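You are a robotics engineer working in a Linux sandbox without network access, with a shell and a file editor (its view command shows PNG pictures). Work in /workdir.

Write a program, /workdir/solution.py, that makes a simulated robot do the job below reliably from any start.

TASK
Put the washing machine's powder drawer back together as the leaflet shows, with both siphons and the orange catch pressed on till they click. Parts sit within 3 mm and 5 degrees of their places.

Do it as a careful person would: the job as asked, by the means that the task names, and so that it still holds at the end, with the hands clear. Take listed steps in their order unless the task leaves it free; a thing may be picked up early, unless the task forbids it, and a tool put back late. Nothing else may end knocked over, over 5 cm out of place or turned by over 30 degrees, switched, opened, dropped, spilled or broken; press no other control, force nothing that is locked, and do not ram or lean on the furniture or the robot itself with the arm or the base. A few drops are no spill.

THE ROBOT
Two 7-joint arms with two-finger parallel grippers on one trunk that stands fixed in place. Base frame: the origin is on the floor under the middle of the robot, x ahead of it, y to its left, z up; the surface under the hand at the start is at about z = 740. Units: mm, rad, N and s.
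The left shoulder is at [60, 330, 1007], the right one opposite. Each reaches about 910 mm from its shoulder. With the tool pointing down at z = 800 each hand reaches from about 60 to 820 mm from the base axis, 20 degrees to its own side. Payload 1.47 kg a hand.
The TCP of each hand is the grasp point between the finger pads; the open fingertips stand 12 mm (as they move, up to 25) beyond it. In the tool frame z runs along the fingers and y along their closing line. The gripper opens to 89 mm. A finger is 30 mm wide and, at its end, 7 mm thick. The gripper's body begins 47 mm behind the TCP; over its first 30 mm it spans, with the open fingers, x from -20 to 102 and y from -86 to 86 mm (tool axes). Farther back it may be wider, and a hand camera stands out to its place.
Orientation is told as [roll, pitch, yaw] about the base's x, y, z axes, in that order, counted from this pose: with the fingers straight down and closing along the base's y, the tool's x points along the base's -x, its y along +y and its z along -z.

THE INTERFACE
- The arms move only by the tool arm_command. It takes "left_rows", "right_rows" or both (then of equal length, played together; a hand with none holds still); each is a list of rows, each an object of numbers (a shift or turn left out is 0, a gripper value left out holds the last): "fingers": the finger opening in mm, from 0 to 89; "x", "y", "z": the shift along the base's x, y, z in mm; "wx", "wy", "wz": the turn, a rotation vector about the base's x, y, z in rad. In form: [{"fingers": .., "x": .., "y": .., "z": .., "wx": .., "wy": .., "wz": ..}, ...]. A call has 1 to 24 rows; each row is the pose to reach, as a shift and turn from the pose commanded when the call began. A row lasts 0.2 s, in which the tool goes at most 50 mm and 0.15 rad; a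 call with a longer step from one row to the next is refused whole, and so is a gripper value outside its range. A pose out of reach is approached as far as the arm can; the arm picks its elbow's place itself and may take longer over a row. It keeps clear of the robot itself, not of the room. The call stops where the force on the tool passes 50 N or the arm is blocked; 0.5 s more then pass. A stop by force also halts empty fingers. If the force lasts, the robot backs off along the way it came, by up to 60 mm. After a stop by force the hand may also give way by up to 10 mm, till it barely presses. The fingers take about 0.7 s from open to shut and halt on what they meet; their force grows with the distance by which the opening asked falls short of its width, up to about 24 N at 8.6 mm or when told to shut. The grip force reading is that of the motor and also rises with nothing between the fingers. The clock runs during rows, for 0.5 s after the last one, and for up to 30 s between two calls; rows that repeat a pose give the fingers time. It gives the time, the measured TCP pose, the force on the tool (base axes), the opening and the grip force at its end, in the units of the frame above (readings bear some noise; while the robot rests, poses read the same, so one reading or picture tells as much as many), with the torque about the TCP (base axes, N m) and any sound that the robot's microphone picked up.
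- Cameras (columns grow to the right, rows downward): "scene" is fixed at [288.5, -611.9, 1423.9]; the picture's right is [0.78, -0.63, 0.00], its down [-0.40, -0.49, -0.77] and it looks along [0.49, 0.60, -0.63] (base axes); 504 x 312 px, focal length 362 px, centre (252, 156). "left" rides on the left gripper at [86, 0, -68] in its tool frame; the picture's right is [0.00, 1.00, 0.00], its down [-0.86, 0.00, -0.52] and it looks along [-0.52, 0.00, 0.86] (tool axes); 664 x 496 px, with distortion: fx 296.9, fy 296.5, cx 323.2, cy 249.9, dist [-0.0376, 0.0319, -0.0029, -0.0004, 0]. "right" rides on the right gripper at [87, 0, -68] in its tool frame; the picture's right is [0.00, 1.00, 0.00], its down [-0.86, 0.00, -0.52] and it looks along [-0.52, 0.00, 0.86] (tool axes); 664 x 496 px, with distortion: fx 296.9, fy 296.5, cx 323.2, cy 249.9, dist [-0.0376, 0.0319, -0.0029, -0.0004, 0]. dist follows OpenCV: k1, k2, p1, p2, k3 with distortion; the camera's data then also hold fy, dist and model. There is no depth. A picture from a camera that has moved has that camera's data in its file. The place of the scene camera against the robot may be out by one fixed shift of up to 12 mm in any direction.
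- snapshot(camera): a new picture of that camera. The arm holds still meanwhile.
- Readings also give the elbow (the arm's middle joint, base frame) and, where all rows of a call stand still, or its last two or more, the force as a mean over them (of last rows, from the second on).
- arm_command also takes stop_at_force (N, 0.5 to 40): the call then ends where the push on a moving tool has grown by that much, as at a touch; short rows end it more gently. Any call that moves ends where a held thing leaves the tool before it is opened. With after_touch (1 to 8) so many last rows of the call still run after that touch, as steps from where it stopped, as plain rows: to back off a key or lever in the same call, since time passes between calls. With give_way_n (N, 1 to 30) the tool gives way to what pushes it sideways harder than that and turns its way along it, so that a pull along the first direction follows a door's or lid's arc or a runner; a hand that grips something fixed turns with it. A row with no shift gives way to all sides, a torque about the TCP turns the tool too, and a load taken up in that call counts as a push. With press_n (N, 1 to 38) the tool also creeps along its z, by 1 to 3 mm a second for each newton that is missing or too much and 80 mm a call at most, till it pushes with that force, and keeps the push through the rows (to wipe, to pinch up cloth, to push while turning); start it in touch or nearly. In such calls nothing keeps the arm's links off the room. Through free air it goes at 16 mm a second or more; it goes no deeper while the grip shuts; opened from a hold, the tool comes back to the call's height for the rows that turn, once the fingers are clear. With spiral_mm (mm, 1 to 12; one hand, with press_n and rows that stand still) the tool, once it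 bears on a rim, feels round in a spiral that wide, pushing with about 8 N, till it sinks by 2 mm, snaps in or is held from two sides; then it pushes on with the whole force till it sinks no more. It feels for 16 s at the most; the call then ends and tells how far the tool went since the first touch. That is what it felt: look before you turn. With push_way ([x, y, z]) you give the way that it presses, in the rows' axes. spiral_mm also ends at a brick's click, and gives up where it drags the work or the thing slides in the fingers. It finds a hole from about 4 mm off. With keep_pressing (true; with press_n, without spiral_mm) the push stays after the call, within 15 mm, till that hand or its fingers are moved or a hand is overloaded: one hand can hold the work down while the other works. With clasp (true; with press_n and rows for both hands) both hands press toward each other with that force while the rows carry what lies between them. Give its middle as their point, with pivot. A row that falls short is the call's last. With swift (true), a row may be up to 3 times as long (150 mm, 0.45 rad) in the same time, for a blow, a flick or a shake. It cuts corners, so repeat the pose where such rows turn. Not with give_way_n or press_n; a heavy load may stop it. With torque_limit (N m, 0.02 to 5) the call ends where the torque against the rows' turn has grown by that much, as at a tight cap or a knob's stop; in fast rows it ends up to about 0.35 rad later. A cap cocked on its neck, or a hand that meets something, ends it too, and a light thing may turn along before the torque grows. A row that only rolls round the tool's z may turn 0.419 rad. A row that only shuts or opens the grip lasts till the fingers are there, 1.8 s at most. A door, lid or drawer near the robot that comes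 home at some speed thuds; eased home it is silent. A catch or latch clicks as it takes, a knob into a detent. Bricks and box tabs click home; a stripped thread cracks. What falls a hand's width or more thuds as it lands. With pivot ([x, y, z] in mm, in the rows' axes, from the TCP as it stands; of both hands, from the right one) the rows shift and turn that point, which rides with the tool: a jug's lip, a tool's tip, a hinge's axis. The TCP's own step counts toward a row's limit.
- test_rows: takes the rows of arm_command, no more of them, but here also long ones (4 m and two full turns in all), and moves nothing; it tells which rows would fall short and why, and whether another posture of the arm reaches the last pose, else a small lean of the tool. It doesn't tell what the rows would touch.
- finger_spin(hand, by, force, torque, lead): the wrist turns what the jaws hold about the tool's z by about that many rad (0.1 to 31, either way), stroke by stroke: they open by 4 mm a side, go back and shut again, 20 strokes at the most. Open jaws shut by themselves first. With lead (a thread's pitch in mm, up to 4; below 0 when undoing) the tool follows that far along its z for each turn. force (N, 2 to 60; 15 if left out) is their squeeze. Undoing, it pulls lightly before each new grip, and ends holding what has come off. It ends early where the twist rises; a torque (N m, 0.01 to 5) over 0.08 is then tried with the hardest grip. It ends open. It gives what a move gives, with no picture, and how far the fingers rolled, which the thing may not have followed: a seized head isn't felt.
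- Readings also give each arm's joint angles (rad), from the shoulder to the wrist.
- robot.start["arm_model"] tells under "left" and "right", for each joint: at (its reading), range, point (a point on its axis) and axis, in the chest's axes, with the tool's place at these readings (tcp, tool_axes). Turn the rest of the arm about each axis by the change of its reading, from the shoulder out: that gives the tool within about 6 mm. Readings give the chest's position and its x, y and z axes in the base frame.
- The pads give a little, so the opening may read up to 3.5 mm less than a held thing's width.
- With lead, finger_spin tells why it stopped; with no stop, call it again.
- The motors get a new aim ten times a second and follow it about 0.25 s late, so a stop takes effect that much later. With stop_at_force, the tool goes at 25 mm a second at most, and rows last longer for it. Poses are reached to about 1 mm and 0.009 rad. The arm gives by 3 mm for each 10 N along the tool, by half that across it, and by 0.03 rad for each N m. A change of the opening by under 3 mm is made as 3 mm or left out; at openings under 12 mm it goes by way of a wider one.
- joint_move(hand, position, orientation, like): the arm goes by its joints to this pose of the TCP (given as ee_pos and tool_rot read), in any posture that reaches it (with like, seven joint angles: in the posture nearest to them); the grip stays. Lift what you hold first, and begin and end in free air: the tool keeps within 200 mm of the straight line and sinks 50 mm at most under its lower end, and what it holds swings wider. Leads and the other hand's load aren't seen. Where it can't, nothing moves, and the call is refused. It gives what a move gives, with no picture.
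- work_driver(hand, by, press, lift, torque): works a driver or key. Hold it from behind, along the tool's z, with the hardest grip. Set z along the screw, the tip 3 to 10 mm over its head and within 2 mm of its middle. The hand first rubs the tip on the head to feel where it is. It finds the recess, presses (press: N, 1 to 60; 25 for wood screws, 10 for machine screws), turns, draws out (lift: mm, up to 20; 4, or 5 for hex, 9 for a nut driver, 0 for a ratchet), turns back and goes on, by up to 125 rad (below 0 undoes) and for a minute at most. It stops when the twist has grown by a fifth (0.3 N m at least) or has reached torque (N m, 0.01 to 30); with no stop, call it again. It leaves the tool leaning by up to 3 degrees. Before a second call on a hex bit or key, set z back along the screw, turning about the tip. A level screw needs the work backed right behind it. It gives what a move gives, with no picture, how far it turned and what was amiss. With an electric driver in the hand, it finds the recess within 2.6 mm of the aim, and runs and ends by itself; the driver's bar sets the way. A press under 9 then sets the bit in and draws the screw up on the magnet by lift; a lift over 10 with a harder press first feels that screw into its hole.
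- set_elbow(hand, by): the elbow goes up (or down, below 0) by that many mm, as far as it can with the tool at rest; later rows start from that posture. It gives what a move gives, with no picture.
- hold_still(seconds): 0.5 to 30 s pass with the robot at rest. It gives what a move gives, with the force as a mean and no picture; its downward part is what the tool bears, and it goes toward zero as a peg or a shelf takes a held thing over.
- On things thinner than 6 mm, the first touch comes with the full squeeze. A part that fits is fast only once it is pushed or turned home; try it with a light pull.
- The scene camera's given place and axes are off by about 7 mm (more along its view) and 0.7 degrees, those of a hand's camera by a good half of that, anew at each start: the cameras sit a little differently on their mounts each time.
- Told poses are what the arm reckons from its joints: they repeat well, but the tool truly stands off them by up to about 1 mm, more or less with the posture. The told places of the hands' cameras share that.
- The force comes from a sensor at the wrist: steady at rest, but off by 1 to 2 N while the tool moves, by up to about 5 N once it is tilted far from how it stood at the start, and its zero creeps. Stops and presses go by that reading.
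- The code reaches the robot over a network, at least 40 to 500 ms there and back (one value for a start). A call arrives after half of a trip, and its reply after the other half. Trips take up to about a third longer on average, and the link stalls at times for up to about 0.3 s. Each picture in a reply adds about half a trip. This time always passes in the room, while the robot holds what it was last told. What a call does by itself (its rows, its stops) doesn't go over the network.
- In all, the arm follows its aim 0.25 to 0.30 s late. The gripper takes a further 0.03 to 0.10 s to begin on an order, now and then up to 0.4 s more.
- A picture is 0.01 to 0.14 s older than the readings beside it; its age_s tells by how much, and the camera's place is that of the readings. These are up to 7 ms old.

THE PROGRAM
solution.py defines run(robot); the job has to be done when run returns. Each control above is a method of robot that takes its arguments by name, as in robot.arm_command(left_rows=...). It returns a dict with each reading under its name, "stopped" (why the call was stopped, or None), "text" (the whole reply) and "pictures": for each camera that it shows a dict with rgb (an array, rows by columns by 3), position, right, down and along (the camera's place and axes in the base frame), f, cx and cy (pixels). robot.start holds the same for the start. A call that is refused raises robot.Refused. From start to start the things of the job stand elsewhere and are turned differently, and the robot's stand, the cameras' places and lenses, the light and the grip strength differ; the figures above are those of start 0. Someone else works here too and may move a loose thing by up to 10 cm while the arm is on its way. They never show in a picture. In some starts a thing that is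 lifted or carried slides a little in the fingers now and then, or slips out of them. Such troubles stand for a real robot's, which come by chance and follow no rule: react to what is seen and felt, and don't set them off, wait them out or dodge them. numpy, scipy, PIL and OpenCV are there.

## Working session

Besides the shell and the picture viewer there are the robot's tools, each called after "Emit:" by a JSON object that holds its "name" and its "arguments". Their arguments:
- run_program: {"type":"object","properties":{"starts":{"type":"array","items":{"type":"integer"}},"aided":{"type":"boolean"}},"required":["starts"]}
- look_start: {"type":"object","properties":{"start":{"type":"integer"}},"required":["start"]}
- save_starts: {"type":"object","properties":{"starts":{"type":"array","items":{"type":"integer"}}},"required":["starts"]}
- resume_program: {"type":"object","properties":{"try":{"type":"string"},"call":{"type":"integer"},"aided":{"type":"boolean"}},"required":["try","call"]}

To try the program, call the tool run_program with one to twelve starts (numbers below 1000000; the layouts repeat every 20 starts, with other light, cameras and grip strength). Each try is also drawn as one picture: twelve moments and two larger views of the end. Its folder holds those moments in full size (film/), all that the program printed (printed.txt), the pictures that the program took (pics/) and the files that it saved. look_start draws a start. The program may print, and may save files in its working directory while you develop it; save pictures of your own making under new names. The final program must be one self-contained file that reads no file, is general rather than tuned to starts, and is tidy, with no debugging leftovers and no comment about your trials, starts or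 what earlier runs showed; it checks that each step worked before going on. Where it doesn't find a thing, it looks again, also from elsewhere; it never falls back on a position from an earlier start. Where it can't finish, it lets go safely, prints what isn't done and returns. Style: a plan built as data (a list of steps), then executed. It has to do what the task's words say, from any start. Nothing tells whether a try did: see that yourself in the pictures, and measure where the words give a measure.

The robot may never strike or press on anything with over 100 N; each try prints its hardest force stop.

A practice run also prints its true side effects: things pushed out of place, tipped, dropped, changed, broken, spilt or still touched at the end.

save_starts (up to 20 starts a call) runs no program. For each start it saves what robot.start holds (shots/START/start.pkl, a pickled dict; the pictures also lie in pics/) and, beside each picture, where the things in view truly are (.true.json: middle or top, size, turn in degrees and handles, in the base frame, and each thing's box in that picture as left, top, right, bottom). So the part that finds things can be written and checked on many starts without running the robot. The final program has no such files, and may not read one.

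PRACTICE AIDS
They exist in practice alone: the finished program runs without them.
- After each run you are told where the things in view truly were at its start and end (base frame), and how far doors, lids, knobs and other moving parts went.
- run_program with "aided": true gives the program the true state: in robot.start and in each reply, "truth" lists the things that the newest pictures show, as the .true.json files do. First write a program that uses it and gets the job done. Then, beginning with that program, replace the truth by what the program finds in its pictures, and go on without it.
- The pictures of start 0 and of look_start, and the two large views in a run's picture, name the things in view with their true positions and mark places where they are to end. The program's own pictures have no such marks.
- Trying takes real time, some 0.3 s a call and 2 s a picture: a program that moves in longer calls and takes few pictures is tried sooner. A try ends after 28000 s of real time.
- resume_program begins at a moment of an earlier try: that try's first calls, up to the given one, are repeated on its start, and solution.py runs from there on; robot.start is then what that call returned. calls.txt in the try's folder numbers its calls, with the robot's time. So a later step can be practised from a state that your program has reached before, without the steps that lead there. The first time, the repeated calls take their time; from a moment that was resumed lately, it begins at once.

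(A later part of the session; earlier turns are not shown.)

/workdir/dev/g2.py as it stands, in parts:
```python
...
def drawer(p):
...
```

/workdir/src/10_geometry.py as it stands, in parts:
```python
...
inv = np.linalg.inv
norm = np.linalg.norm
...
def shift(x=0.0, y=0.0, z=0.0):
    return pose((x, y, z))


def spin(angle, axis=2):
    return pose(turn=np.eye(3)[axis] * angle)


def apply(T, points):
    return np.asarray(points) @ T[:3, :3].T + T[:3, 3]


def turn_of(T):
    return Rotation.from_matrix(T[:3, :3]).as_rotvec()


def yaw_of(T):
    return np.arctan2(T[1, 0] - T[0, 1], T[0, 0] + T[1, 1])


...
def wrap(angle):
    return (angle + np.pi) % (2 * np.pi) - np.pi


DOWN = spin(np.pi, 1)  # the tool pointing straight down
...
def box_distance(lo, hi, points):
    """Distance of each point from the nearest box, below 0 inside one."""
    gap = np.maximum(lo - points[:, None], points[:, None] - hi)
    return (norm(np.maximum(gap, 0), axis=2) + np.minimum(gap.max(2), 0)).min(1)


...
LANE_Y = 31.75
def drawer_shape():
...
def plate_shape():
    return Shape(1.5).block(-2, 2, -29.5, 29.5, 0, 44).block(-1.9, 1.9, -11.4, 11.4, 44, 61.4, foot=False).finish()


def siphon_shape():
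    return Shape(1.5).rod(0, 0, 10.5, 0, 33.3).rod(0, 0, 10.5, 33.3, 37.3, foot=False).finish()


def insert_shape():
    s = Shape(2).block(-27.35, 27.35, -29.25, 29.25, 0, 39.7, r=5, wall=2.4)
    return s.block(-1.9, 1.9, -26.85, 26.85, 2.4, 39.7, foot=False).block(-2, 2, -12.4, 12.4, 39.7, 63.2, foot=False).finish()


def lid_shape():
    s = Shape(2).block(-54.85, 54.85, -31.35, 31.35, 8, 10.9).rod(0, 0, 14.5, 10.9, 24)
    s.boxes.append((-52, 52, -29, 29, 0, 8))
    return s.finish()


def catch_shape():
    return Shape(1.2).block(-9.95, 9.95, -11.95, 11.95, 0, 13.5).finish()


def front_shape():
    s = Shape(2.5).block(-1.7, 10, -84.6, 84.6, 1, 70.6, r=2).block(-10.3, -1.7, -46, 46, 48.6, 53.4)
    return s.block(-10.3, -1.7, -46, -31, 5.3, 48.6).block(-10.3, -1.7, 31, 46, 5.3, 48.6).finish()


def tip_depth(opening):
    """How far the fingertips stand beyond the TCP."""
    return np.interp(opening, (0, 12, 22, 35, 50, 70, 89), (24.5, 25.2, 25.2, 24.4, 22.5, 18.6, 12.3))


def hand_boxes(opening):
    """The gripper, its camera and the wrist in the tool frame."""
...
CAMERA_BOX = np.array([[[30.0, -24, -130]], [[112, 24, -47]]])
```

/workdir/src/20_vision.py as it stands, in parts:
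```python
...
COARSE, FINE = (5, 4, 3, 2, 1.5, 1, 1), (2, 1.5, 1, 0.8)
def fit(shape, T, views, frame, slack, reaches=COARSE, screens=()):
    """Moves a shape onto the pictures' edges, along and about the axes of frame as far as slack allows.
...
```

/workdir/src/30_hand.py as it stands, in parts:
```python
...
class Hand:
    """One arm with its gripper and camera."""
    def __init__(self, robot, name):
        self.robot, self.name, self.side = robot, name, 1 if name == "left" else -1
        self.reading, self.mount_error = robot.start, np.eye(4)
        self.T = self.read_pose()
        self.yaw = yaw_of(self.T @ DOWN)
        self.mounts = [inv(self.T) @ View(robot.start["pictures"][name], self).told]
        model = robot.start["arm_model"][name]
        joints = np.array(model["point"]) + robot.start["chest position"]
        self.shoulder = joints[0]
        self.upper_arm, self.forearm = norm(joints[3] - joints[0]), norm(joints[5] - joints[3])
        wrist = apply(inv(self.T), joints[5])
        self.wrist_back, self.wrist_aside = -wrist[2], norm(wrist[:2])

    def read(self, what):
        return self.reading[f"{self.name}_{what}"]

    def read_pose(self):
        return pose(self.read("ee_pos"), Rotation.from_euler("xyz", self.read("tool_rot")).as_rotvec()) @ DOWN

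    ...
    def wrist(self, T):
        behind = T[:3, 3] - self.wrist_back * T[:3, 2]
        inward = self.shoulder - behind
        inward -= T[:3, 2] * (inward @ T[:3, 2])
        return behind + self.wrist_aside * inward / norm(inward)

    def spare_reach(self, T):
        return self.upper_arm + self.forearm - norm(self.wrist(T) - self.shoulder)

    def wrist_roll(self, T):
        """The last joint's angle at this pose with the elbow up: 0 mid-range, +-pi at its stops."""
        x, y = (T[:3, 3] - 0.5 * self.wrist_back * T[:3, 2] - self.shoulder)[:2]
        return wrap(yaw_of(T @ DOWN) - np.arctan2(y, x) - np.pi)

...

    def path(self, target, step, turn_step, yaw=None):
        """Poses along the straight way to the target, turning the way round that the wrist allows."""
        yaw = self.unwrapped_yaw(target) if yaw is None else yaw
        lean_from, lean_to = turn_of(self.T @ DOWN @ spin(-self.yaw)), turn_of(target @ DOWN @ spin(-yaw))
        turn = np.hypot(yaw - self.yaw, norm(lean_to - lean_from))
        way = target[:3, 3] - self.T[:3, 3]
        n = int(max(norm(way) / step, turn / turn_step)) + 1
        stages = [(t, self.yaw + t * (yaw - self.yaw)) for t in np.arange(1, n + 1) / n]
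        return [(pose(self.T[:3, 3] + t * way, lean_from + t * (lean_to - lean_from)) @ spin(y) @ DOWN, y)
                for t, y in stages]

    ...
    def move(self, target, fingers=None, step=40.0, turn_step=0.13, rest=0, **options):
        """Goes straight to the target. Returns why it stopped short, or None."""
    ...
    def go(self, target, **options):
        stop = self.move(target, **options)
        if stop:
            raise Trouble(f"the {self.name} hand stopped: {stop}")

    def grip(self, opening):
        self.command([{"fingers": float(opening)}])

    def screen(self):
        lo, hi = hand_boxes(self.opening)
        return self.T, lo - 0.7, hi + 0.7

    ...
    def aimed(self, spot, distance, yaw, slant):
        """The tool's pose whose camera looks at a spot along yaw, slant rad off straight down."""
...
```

```bash
cd /workdir; python3 - <<'E'
s=open('src/30_hand.py').read()
s=s.replace('''        self.yaw = yaw_of(self.T @ DOWN)
        self.mounts''','''        self.mounts''')
s=s.replace('''        self.wrist_back, self.wrist_aside = -wrist[2], norm(wrist[:2])
''','''        self.wrist_back, self.wrist_aside = -wrist[2], norm(wrist[:2])
        self.yaw = self.unwrapped_yaw(self.T)
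''')
a=s.index("    def wrist_roll"); b=s.index("    def path")
s=s[:a]+'''    def bearing(self, T):
        x, y = (T[:3, 3] - 0.5 * self.wrist_back * T[:3, 2] - self.shoulder)[:2]
        return np.arctan2(y, x)

    def wrist_roll(self, T):
        """The last joint's angle at this pose with the elbow up: 0 mid-range, +-pi at its stops."""
        return wrap(yaw_of(T @ DOWN) - self.bearing(T) - np.pi)

    def unwrapped_yaw(self, T):
        return self.bearing(T) + self.wrist_roll(T) + np.pi

    def can_reach(self, T, spare=12.0):
        return self.spare_reach(T) > spare and abs(self.wrist_roll(T)) < 2.65

    def unfold(self, target):
        """Goes to the target by the joints, into the posture with the elbow up."""
        like = [-self.side * self.bearing(target), 0.2, 0, 1.5, 0, 1.2, self.side * self.wrist_roll(target)]
        self.reading = self.robot.joint_move(
            hand=self.name, position=target[:3, 3].tolist(), like=[float(q) for q in like],
            orientation=Rotation.from_matrix((target @ DOWN)[:3, :3]).as_euler("xyz").tolist())
        self.T = self.read_pose()
        self.yaw = self.unwrapped_yaw(self.T)

'''+s[b:]
open('src/30_hand.py','w').write(s)
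E
cat > src/40_parts.py <<'E'
# ---------------------------------------------------------------- the parts and where they go

HALF_TURNS = (0.0, np.pi)
QUARTER_TURNS = tuple(np.arange(4) * np.pi / 2)
ANY_TURN = tuple(np.arange(24) * np.pi / 12)


@dataclass(eq=False)
class Thing:
    name: str
    shape: Shape
    colour: str
    T: np.ndarray = None  # its pose in the base frame, once found


@dataclass(eq=False)
class Part(Thing):
    """Lengths are in the part's frame, whose origin is the middle of its foot, or in the drawer's."""
    place: tuple = ()             # its origin in the drawer's frame when fitted
    entry: float = 50.0           # the height of its origin when it first meets the drawer
    alike: tuple = HALF_TURNS     # turns about z that leave it looking the same
    grip_turns: tuple = HALF_TURNS
    grip_at: tuple = ()           # where the fingertips end
    grip_width: float = 4.0
    clicks: bool = False
    fitted: bool = False


def make_parts():
    plate, siphon = plate_shape(), siphon_shape()
    round_cap = dict(entry=40, alike=ANY_TURN, grip_turns=ANY_TURN, grip_at=(0, 0, 20), grip_width=21, clicks=True)
    return [
        Part("lane divider", plate, "grey", place=(-5, LANE_Y, 3), grip_at=(0, 0, 46.5)),
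        Part("liquid gate", plate, "blue", place=(-30, -LANE_Y, 3), grip_at=(0, 0, 46.5)),
        Part("softener siphon", siphon, "blue", place=(40, LANE_Y, 8), **round_cap),
        Part("bleach siphon", siphon, "green", place=(-60, LANE_Y, 8), **round_cap),
        Part("dosing insert", insert_shape(), "green", place=(94, -LANE_Y, 3), grip_at=(0, 0, 48)),
        Part("softener lid", lid_shape(), "purple", place=(67, LANE_Y, 42), grip_turns=QUARTER_TURNS,
             grip_at=(0, 0, 13), grip_width=29),
        Part("release catch", catch_shape(), "orange", place=(-112, 0, 50), entry=58, grip_turns=QUARTER_TURNS,
             grip_at=(0, 0, 4), grip_width=22, clicks=True),
        Part("drawer front", front_shape(), "grey", place=(135.9, 0, 1), entry=45, alike=(0.0,),
             grip_at=(4.15, 0, 55.5), grip_width=12),
    ]


E
cat > dev/job1.py <<'E'
import pickle, time
LOG=[]
def note(*a): print(*a)
def fmt(T): return f"{T[:3,3].round(2)} {np.degrees(turn_of(T)).round(2)}"
STANDING=(15,15,1.0,.003,.003,.3)
class Job:
    def __init__(s,robot):
        s.robot=robot; s.hands=[Hand(robot,'left'),Hand(robot,'right')]; s.parts=make_parts(); s.drawer=Thing('powder drawer',drawer_shape(),'grey'); s.things=[s.drawer]+s.parts; s.truth={}
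    def other(s,h): return s.hands[h is s.hands[0]]
    def look(s,h,tag=''):
        v=h.look(); v.screens.append(s.other(h).screen())
        for t in s.robot.last.get('truth',[]): s.truth[t['name']]=t
        LOG.append(dict(tag=tag,hand=h.name,pic=s.robot.last['pictures'][h.name],tool=h.T.copy(),mount_error=h.mount_error.copy(),screens=list(v.screens),truth=s.robot.last.get('truth'),things={t.name:t.T for t in s.things},call=s.robot.n))
        return v
    def true_pose(s,t):
        r=s.truth[t.name]; T=shift(*r['centre'][:2],r['foot_top_z'][0])@spin(np.radians(r['yaw']))
        return T@shift(-4.15) if t is s.drawer else T
    def screens(s,*but): return [(t.T,t.shape.lo,t.shape.hi) for t in s.things if t.T is not None and t not in but]
    def clearance(s,T,opening,*but):
        lo,hi=hand_boxes(opening); lo,hi=np.vstack([lo,CAMERA_BOX[0]]),np.vstack([hi,CAMERA_BOX[1]])
        P=np.vstack([apply(t.T,t.shape.points[::4]) for t in s.things if t not in but and t.T is not None]); P=apply(inv(T),P); P=P[norm(P,axis=1)<220]
        return box_distance(lo,hi,P).min() if len(P) else 99
    def travel(s,h,target,z=890,**k):
        z=max(z,target[2,3]); 
        for T in(h.T,target):
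            T=T.copy(); T[2,3]=max(z,T[2,3])
            while h.spare_reach(T)<8: T[:2,3]+=3*(h.shoulder-T[:3,3])[:2]/norm((h.shoulder-T[:3,3])[:2])
            if norm(T-h.T)>.5: h.go(T,**k)
        if norm(target-h.T)>.5: h.go(target,rest=1,**k)
    def park(s,h):
        T=shift(s.mid[0]-40,s.mid[1]+h.side*330,980)@spin(np.pi)@DOWN
        if norm(T-h.T)>5: s.travel(h,T)
    def view_pose(s,h,spot,dist,yaws,slant):
        c=[h.aimed(spot,d,y,sl) for d in(dist,dist+40,dist+80) for sl in(slant,slant*.6,slant+.3) for y in yaws]
        return next(T for T in c if h.can_reach(T,20) and s.clearance(T,h.opening)>12)
    def survey(s):
        for h in s.hands:
            T=h.T.copy(); T[2,3]=1110; h.go(T)
        for h in s.hands:
            h.unfold(h.aimed((430,210*h.side,740),460,np.pi,.25)); s.look(h,'survey')
            h.go(h.aimed((610,210*h.side,740),460,np.pi,.25),rest=1); s.look(h,'survey')
        for t in s.things: t.T=s.true_pose(t)
        a=np.mean([p.T[:2,3] for p in s.parts[:2]],0); b=np.mean([p.T[:2,3] for p in s.parts[4:6]],0)
        s.mid=(a+b)/2+[-20,-20*np.sign(a[1]-b[1])]; s.flip=a[1]<b[1]
    def stage(s):
        D=s.drawer; goal=shift(620 if s.flip else min(s.mid[0]-110,520-.5*abs(s.mid[1])),s.mid[1],740)@spin(np.pi/2 if s.flip else -np.pi/2)
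        best=None
        for h in s.hands:
            for x,y in((-68,0),(30,0),(90,0),(-85,63.5),(80,63.5),(-85,-63.5),(30,-63.5),(85,-63.5)):
                for a in HALF_TURNS:
                    G=shift(x,y,35+25)@spin(a)@DOWN; A,B=D.T@G,goal@G
                    if h.can_reach(A@shift(z=-40),15) and h.can_reach(B,15) and abs(h.unwrapped_yaw(B)-h.unwrapped_yaw(A))<3.3:
                        c=np.hypot(x,y)+max(0,80-h.spare_reach(A))*3+20*max(abs(h.wrist_roll(A)),abs(h.wrist_roll(B)))
                        if best is None or c<best[0]: best=(c,h,G)
        _,h,G=best; s.park(s.other(h))
        s.travel(h,D.T@G@shift(z=-50),fingers=26); v=s.look(h,'stage')
        D.T=s.true_pose(D)
        T,q=fit(D.shape,D.T,[v],D.T,(8,8,5,.008,.008,.05),(6,6,*COARSE)); note('stage',h.name,q,fmt(inv(D.T)@T))
        h.go(D.T@G@shift(z=-25)); h.go(D.T@G,step=4,stop_at_force=8); h.grip(0); note('wall',h.opening)
        h.go(goal@G,step=12,turn_step=.08,rest=1); h.grip(26); h.go(h.T@shift(z=-50)); D.T=goal
    def calibrate(s,h):
        s.park(s.other(h)); D=s.drawer; views=[]
        for dy,sl in((-1.7,.45),(0,.15),(1.7,.45),(2.5,.8),(-2.5,.15)):
            spot=apply(D.T,(0,0,30)); yaw=h.bearing(D.T@DOWN)+np.pi+dy
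            try: T=s.view_pose(h,spot,215,(yaw,yaw-.2*np.sign(dy)),sl)
            except StopIteration: note('no view',dy); continue
            s.travel(h,T,fingers=89); views.append(s.look(h,'calib'))
        D.T=s.true_pose(D); T,q=calibrate(h,D.shape,D.T,views); note('calib',h.name,round(q,2),fmt(h.mount_error),'drawer',fmt(inv(D.T)@T)); D.T=T
    def choose(s,h,p):
        best=None; D=s.drawer.T
        for a in p.grip_turns:
            for tilt in(0,.17,-.17,.3,-.3):
                G=shift(*p.grip_at)@spin(a+np.pi/2)@spin(tilt,1)@shift(z=tip_depth(p.grip_width)+13*abs(np.sin(tilt)))@DOWN; A=p.T@G
                if not h.can_reach(shift(z=25)@A): continue
                cl=s.clearance(A,p.grip_width+16,p)
                if cl<3: continue
                for b in p.alike:
                    B=D@shift(*p.place)@spin(b)@G
                    if not h.can_reach(shift(z=60)@B): continue
                    off=abs(np.cos(a+b+np.pi/2))
                    c=abs(tilt)*100+max(0,40-h.spare_reach(A))*2+max(0,15-cl)*4+off*30+8*abs(h.wrist_roll(A))+8*abs(h.wrist_roll(B))
                    if best is None or c<best[0]: best=(c,G,b,tilt)
        return best
    def said(s,h,tag):
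        r=h.reading; note('   ',tag,'z',round(h.read('ee_pos')[2],1),h.read('ft_force'),h.opening,[x[:150] for x in r['text'].split('\n') if not x.startswith(('left_','right_','chest','t:','left joints','right joints'))])
    def pick(s,p):
        h=max(s.hands,key=lambda h:h.side*(p.T[1,3]-s.mid[1])); s.park(s.other(h))
        _,G,b,tilt=s.choose(h,p); spot=apply(p.T,p.shape.middle); y=yaw_of(p.T@G@DOWN)
        s.travel(h,s.view_pose(h,spot,175+40*(p.name=='drawer front'),(y+.9*h.side,y-.9*h.side,y),.6),fingers=89); v1=s.look(h,'see '+p.name)
        old=p.T; p.T=s.true_pose(p)
        if norm(old-p.T)>3: note('MOVED',p.name,fmt(old),fmt(p.T)); _,G,b,tilt=s.choose(h,p)
        T,q=fit(p.shape,p.T,[v1],p.T,STANDING,screens=s.screens(p)); note(p.name,'seen',round(q,2),fmt(inv(p.T)@T),'tilt',tilt,'call',s.robot.n,'t',h.reading['t'])
        top=p.shape.hi[:,2].max()-p.grip_at[2]+12
        s.travel(h,shift(z=top)@T@G,z=860,fingers=p.grip_width+16); v2=s.look(h,'above '+p.name)
        old=p.T; p.T=s.true_pose(p)
        if norm(old-p.T)>3: note('MOVED LATE',p.name,fmt(old),fmt(p.T)); h.go(shift(z=30)@h.T); return s.pick(p)
        T,q=fit(p.shape,T,[v1,v2],T,STANDING,FINE,screens=s.screens(p)); note('    above',round(q,2),fmt(inv(p.T)@T)); p.T=T
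        h.go(T@G,step=4,stop_at_force=8,rest=1); h.grip(0); s.said(h,'grip'); v=s.look(h,'gripped '+p.name)
        H=inv(h.T)@p.T; s.in_hand(h,p,H,[v],'gripped')
        st=h.move(shift(z=20)@h.T,step=3,stop_at_force=12)
        if st: s.said(h,'LIFT STOP')
        return h,H,b
    def in_hand(s,h,p,H,views,tag):
        F=h.T@shift(z=16); T,q=fit(p.shape,h.T@H,views,F,(3,1,3,.02,.1,.03),screens=s.screens(p)); H2=inv(h.T)@T
        note('   ',tag,round(q,2),fmt(shift(z=-16)@H2@inv(H)@shift(z=16))); return H2
    def relative(s,p,tag):
        r=s.truth.get(p.name); d=s.true_pose(s.drawer); note('    truth',tag,apply(inv(d),r['centre']).round(1),r['foot_top_z'],round(r['yaw']-np.degrees(yaw_of(d))),r['tilt'])
    def place(s,p,h,H,b):
        o=s.other(h); D=s.drawer; up=lambda z: D.T@shift(p.place[0],p.place[1],z)@spin(b)
        hover=p.entry+14 if p.entry>41 else 60
        s.travel(h,up(hover)@inv(H),z=830-(h.T@H)[2,3]+h.T[2,3],step=25)
        v=s.look(h,'hover '+p.name); p.T=h.T@H
        T,q=fit(D.shape,D.T,[v],D.T,(10,10,.7,.003,.003,.05),screens=s.screens(D)); note('    drawer own',round(q,2),fmt(inv(D.T)@T)); D.T=T
        s.in_hand(h,p,H,[v],'own')
        s.travel(o,o.aimed(apply(p.T,p.shape.middle),285,-o.side*np.pi/2,1.05),z=900,fingers=89); w=s.look(o,'watch '+p.name)
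        T,q=fit(D.shape,D.T,[w],D.T,(2,2,2,.005,.005,.008),screens=s.screens(D)); note('    drawer other',round(q,2),fmt(inv(D.T)@T)); w.camera=D.T@inv(T)@w.camera
        s.in_hand(h,p,H,[w],'other'); H=s.in_hand(h,p,H,[v,w],'both'); s.relative(p,'hover')
        h.go(up(p.entry+4)@inv(H),step=6,rest=1); v=s.look(h,'entry '+p.name); p.T=h.T@H
        T,q=fit(D.shape,D.T,[v],D.T,(3,3,.7,.003,.003,.02),FINE,screens=s.screens(D)); note('    drawer entry',round(q,2),fmt(inv(D.T)@T),'off',fmt(inv(up(p.entry+4))@p.T)); D.T=T
        s.in_hand(h,p,H,[v],'entry')
        depth=lambda: round((inv(D.T)@h.read_pose()@H)[2,3]-p.place[2],1)
        h.go(up(p.entry+3)@inv(H))
        for z,step,f in((max(p.entry-8,p.place[2]+4),1.5,5),(p.place[2]+3.5,4,8),(p.place[2]-3,1,5)):
            st=h.move(up(z)@inv(H),step=step,stop_at_force=f); s.said(h,f'down to {z} at {depth()}')
            if st: break
        if p.clicks:
            h.move(h.T,rest=9,press_n=28,push_way=[0,0,-1]); s.said(h,f'press at {depth()}')
            h.move(shift(z=6)@h.T) if 0 else None
        h.grip(p.grip_width+14); s.said(h,'open'); h.T=h.read_pose(); h.go(shift(z=45)@h.T,step=10,rest=1); v=s.look(h,'done '+p.name); p.T=up(p.place[2])
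        T,q=fit(D.shape,D.T,[v],D.T,(5,5,.7,.003,.003,.03),screens=s.screens(D)); note('    drawer after',round(q,2),fmt(inv(D.T)@T)); D.T=T; p.T=up(p.place[2])
        T,q=fit(p.shape,p.T,[v],p.T,(2,2,4,.03,.03,.05),screens=s.screens(p)); note('    result',round(q,2),fmt(inv(p.T)@T)); s.relative(p,'done'); p.fitted=True
class Spy:
    def __init__(s,r): s.r=r; s.start=r.start; s.Refused=r.Refused; s.n=0; s.last=r.start
    def __getattr__(s,k):
        def f(**kw):
            s.n+=1; s.last=getattr(s.r,k)(**kw)
            for x in s.last['text'].split('\n'):
                if any(w in x for w in('sound','thud','click','left the','slip')): print('   !!',s.n,x[:200])
            return s.last
        return f
def run(robot):
    np.set_printoptions(suppress=True)
    j=Job(Spy(robot))
    try:
        j.survey(); j.stage()
        for h in j.hands: j.calibrate(h)
        for p in j.parts:
            j.place(p,*j.pick(p))
        for h in j.hands: j.park(h)
    finally:
        pickle.dump(LOG,open('out.pkl','wb'))
E
cat src/10_geometry.py src/20_vision.py src/30_hand.py src/40_parts.py dev/job1.py > solution.py
```

```text
(no output)
```

Emit:
{"name": "run_program", "arguments": {"starts": [4], "aided": true}}

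```text
start 4: the program crashed; ended at 24 s after 16 calls; force stops 0; side effects: dd tub is still touched; picture: runs/008_start4/film.png
truly, at the start (base frame, mm): powder drawer middle [509.0, -16.0, 769.0], turned -40.0 degrees; liquid gate middle [660.0, 340.0, 775.0], turned -90.0 degrees; lane divider middle [660.0, 270.0, 775.0], turned -90.0 degrees; dosing insert middle [540.0, -295.0, 776.0], turned -90.0 degrees; softener lid middle [645.0, -305.0, 756.0], turned -90.0 degrees; drawer front middle [595.0, -405.0, 780.0], turned -90.0 degrees; softener siphon middle [660.0, 200.0, 763.0], turned -90.0 degrees; bleach siphon middle [560.0, 330.0, 763.0], turned -90.0 degrees; release catch middle [560.0, 230.0, 751.0], turned -90.0 degrees; blue parts tray middle [615.0, 270.0, 749.0], turned -90.0 degrees
truly, at the end (base frame, mm): powder drawer middle [594.0, -45.0, 769.0], turned -40.0 degrees; liquid gate middle [660.0, 340.0, 775.0], turned -90.0 degrees; lane divider middle [660.0, 270.0, 775.0], turned -90.0 degrees; dosing insert middle [540.0, -295.0, 776.0], turned -90.0 degrees; softener lid middle [645.0, -305.0, 756.0], turned -90.0 degrees; drawer front middle [595.0, -405.0, 780.0], turned -90.0 degrees; softener siphon middle [660.0, 200.0, 763.0], turned -90.0 degrees; bleach siphon middle [560.0, 330.0, 763.0], turned -90.0 degrees; release catch middle [560.0, 230.0, 751.0], turned -90.0 degrees; teal parts tray middle [595.0, -340.0, 746.0], turned -90.0 degrees; drawer leaflet middle [892.0, -71.0, 873.0], turned -85.0 degrees; blue parts tray middle [615.0, 270.0, 749.0], turned -90.0 degrees; yellow t-shirt middle [883.0, -456.0, 776.0], its own corners (two of the hem, then the upper outer ends) [[804.0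, -460.0, 745.0], [876.0, -452.0, 745.0], [932.0, -554.0, 745.0], [828.0, -379.0, 745.0]], the middle of its top edge [967.0, -479.0, 749.0], 21% lying open; small washing tub middle [880.0, -465.0, 785.0], turned -90.0 degrees
stage left 0.5477166074046484 [-4.99  0.31 -6.8 ] [-0.14  0.1  -0.83]
Traceback (most recent call last):
  File "solution.py", line 698, in run
    j.survey(); j.stage()
                ~~~~~~~^^
  File "solution.py", line 612, in stage
    h.go(D.T@G@shift(z=-25)); h.go(D.T@G,step=4,stop_at_force=8); h.grip(0); note('wall',h.opening)
                              ~~~~^^^^^^^^^^^^^^^^^^^^^^^^^^^^^^
  File "solution.py", line 480, in go
    raise Trouble(f"the {self.name} hand stopped: {stop}")
<run_path>.Trouble: the left hand stopped: stopped in row 7 (left hand): the force on the tool changed by as much as was asked; the commanded pose now lies on the row's line, as far along as the tool got
```

```bash
cd /workdir; ls; ls dev src runs; cat src/10_geometry.py
```

```text
d5
dev
pics
runs
shots
solution.py
src
start0
dev:
base.py
e1.py
e2.py
e3.py
e4.py
fitgeo.py
g1.py
g2.py
g3.py
job1.py
view.py
vis.py

runs:
002_start8
003_start4
004_start4
005_start4
006_start4
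007_start1
007_start8
008_start4

src:
10_geometry.py
20_vision.py
30_hand.py
40_parts.py
from dataclasses import dataclass, field

import cv2
import numpy as np
from scipy.spatial.transform import Rotation

# ---------------------------------------------------------------- rigid poses (4 x 4, mm)

TABLE_Z = 740.0
inv = np.linalg.inv
norm = np.linalg.norm


def pose(at=(0, 0, 0), turn=(0, 0, 0)):
    T = np.eye(4)
    T[:3, :3] = Rotation.from_rotvec(turn).as_matrix()
    T[:3, 3] = at
    return T


def shift(x=0.0, y=0.0, z=0.0):
    return pose((x, y, z))


def spin(angle, axis=2):
    return pose(turn=np.eye(3)[axis] * angle)


def apply(T, points):
    return np.asarray(points) @ T[:3, :3].T + T[:3, 3]


def turn_of(T):
    return Rotation.from_matrix(T[:3, :3]).as_rotvec()


def yaw_of(T):
    return np.arctan2(T[1, 0] - T[0, 1], T[0, 0] + T[1, 1])


def lean_of(T):
    return np.arccos(np.clip(T[2, 2], -1, 1))


def wrap(angle):
    return (angle + np.pi) % (2 * np.pi) - np.pi


DOWN = spin(np.pi, 1)  # the tool pointing straight down

# ---------------------------------------------------------------- shapes


class Shape:
    """A rigid thing as boxes, which hide and collide, and points along its edges, which are seen."""

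    def __init__(self, step):
        self.step, self.rows, self.boxes = step, [], []

    def count(self, length):
        n = int(length / self.step + 0.63)
        return (np.arange(n) + 0.5) / max(n, 1)

    def edge(self, points, face_a, face_b, smooth=False):
        faces = [np.broadcast_to(f, points.shape) for f in (face_a, face_b)]
        self.rows.append(np.hstack([points, *faces, np.full((len(points), 1), smooth)]))

    def loop(self, x0, x1, y0, y1, z, r=0.0, up=1, out=1):
        """A level rectangle with corners of radius r."""
        hubs = np.array([[x1 - r, y1 - r, z], [x0 + r, y1 - r, z], [x0 + r, y0 + r, z], [x1 - r, y0 + r, z]])
        for k in range(4):
            arc = heading((k + self.count(r * np.pi / 2)) * np.pi / 2)
            self.edge(hubs[k] + r * arc, (0, 0, up), arc * out)
            side, run = heading((k + 1) * np.pi / 2), hubs[(k + 1) % 4] - hubs[k]
            self.edge(hubs[k] + r * side + self.count(norm(run))[:, None] * run, (0, 0, up), side * out)
        return hubs

    def ring(self, x, y, r, z):
        self.loop(x - r, x + r, y - r, y + r, z, r)
        return self

    def block(self, x0, x1, y0, y1, z0, z1, r=0.0, wall=0.0, foot=True):
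        """An upright prism; with a wall thickness, an open tub."""
        hubs = self.loop(x0, x1, y0, y1, z1, r)
        if foot:
            self.loop(x0, x1, y0, y1, z0, r, up=-1)
        facets = 8 if r else 1
        drop = self.count(z1 - z0)[:, None] * (0, 0, z0 - z1)
        for k in range(4 * facets):
            a, mid, b = heading((k + np.array([0, 0.5, 1])) * np.pi / 2 / facets)
            self.edge(hubs[k // facets] + r * mid + drop, a, b, r > 0)
        if wall:
            self.loop(x0 + wall, x1 - wall, y0 + wall, y1 - wall, z1, max(r - wall, 0), out=-1)
            xa, xb, ya, yb = x0 + 0.3 * r, x1 - 0.3 * r, y0 + 0.3 * r, y1 - 0.3 * r
            self.boxes += [(x0, x0 + wall, ya, yb, z0, z1), (x1 - wall, x1, ya, yb, z0, z1),
                           (xa, xb, y0, y0 + wall, z0, z1), (xa, xb, y1 - wall, y1, z0, z1),
                           (xa, xb, ya, yb, z0, z0 + wall)]
        else:
            insets = ((0.03, 0.76), (0.3, 0.3), (0.76, 0.03)) if r else ((0, 0),)
            self.boxes += [(x0 + a * r, x1 - a * r, y0 + b * r, y1 - b * r, z0, z1) for a, b in insets]
        return self

    def rod(self, x, y, r, z0, z1, foot=True):
        return self.block(x - r, x + r, y - r, y + r, z0, z1, r, foot=foot)

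    def finish(self):
        """Drops the edges that lie inside the thing or flush between two of its blocks."""
        self.lo, self.hi = np.array(self.boxes, float).reshape(-1, 3, 2).transpose(2, 0, 1)
        rows = np.vstack(self.rows)
        P, a, b, smooth = rows[:, :3], rows[:, 3:6], rows[:, 6:9], rows[:, 9] > 0
        past_a, past_b, past_both = (self.distance(P + 0.3 * d) <= 0 for d in (a - b, b - a, a + b))
        real = np.where(past_both, past_a != past_b, past_a == past_b)
        outward = np.where((past_both & past_a)[:, None], b - a, np.where((past_both & past_b)[:, None], a - b, a + b))
        along = np.cross(a, b)
        self.points, self.face_a, self.face_b, self.smooth = P[real], a[real], b[real], smooth[real]
        self.lifted = (P + 0.25 * outward)[real]
        self.along = (along / norm(along, axis=1, keepdims=True))[real]
        self.middle = (self.lo.min(0) + self.hi.max(0)) / 2
        return self

    def distance(self, points):
        return box_distance(self.lo, self.hi, points)

    def visible(self, eye):
        """Indices of the edge points that show from the eye."""
        ray = eye - self.points
        a, b = (ray * self.face_a).sum(1) > 0, (ray * self.face_b).sum(1) > 0
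        index = np.flatnonzero(np.where(self.smooth, a != b, a | b))
        return index[~boxes_hide(self.lo, self.hi, eye, self.lifted[index])]


def heading(angle):
    return np.stack([np.cos(angle), np.sin(angle), np.zeros_like(angle)], -1)


def box_distance(lo, hi, points):
    """Distance of each point from the nearest box, below 0 inside one."""
    gap = np.maximum(lo - points[:, None], points[:, None] - hi)
    return (norm(np.maximum(gap, 0), axis=2) + np.minimum(gap.max(2), 0)).min(1)


def boxes_hide(lo, hi, eye, points):
    ray = (points - eye)[:, None]
    ray = np.where(np.abs(ray) < 1e-9, 1e-9, ray)
    a, b = (lo - eye) / ray, (hi - eye) / ray
    enter, leave = np.minimum(a, b).max(2), np.maximum(a, b).min(2)
    return ((enter < leave) & (enter < 1) & (leave > 0)).any(1)


LANE_Y = 31.75


def drawer_shape():
    s = Shape(4).block(-124.8, 124.8, -64.75, 64.75, 0, 49.7, r=5, wall=2.5, foot=False)
    s.block(-99, 122.3, -1.4, 1.4, 2.5, 49.8, foot=False)
    s.boxes.append((63, 66, -62, -1.4, 0, 25))
    s.step = 2.5
    s.block(-124.9, -99, -11.9, 11.9, 44.8, 49.8, foot=False)
    s.loop(-115.85, -108.15, -5.85, 5.85, 58.1)
    s.boxes.append((-116, -108, -6, 6, 49.8, 58))
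    s.block(124.8, 129.1, -29.8, 29.8, 8, 49.8, foot=False).block(129.2, 133.3, -40, 40, 8, 47.3)
    for x, side in ((-5, 1), (-30, -1)):
        for lane_edge in ((1.4, 6.1), (57.5, 62.25)):
            for x0, x1 in ((2.5, 5.8), (-5.8, -2.5)):
                s.block(x + x0, x + x1, *sorted(np.multiply(lane_edge, side)), 2.5, 42.3, foot=False)
    for x in (-60, 40):
        s.step = 3
        s.ring(x, LANE_Y, 15, 4).rod(x, LANE_Y, 11.5, 2.5, 8, foot=False)
        s.step = 1.5
        s.rod(x, LANE_Y, 4.05, 8, 40.1, foot=False).ring(x, LANE_Y, 2.9, 40.1)
    return s.finish()


def plate_shape():
    return Shape(1.5).block(-2, 2, -29.5, 29.5, 0, 44).block(-1.9, 1.9, -11.4, 11.4, 44, 61.4, foot=False).finish()


def siphon_shape():
    return Shape(1.5).rod(0, 0, 10.5, 0, 33.3).rod(0, 0, 10.5, 33.3, 37.3, foot=False).finish()


def insert_shape():
    s = Shape(2).block(-27.35, 27.35, -29.25, 29.25, 0, 39.7, r=5, wall=2.4)
    return s.block(-1.9, 1.9, -26.85, 26.85, 2.4, 39.7, foot=False).block(-2, 2, -12.4, 12.4, 39.7, 63.2, foot=False).finish()


def lid_shape():
    s = Shape(2).block(-54.85, 54.85, -31.35, 31.35, 8, 10.9).rod(0, 0, 14.5, 10.9, 24)
    s.boxes.append((-52, 52, -29, 29, 0, 8))
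    return s.finish()


def catch_shape():
    return Shape(1.2).block(-9.95, 9.95, -11.95, 11.95, 0, 13.5).finish()


def front_shape():
    s = Shape(2.5).block(-1.7, 10, -84.6, 84.6, 1, 70.6, r=2).block(-10.3, -1.7, -46, 46, 48.6, 53.4)
    return s.block(-10.3, -1.7, -46, -31, 5.3, 48.6).block(-10.3, -1.7, 31, 46, 5.3, 48.6).finish()


def tip_depth(opening):
    """How far the fingertips stand beyond the TCP."""
    return np.interp(opening, (0, 12, 22, 35, 50, 70, 89), (24.5, 25.2, 25.2, 24.4, 22.5, 18.6, 12.3))


def hand_boxes(opening):
    """The gripper, its camera and the wrist in the tool frame."""
    tip, y = tip_depth(opening), opening / 2
    finger = [(15, y, y + 7.5, tip - 18, tip), (15, y, y + 12.5, tip - 40, tip - 18),
              (19, y - 1, y + 23, tip - 56, tip - 37), (19, min(y, 10), y + 42, -60, tip - 54)]
    boxes = [(-x, x, *sorted((side * y0, side * y1)), z0, z1) for x, y0, y1, z0, z1 in finger for side in (-1, 1)]
    boxes += [(-38, 38, -86, 86, -110, -47), (-50, 50, -60, 60, -290, -110)]
    return np.array(boxes, float).reshape(-1, 3, 2).transpose(2, 0, 1)


CAMERA_BOX = np.array([[[30.0, -24, -130]], [[112, 24, -47]]])
```

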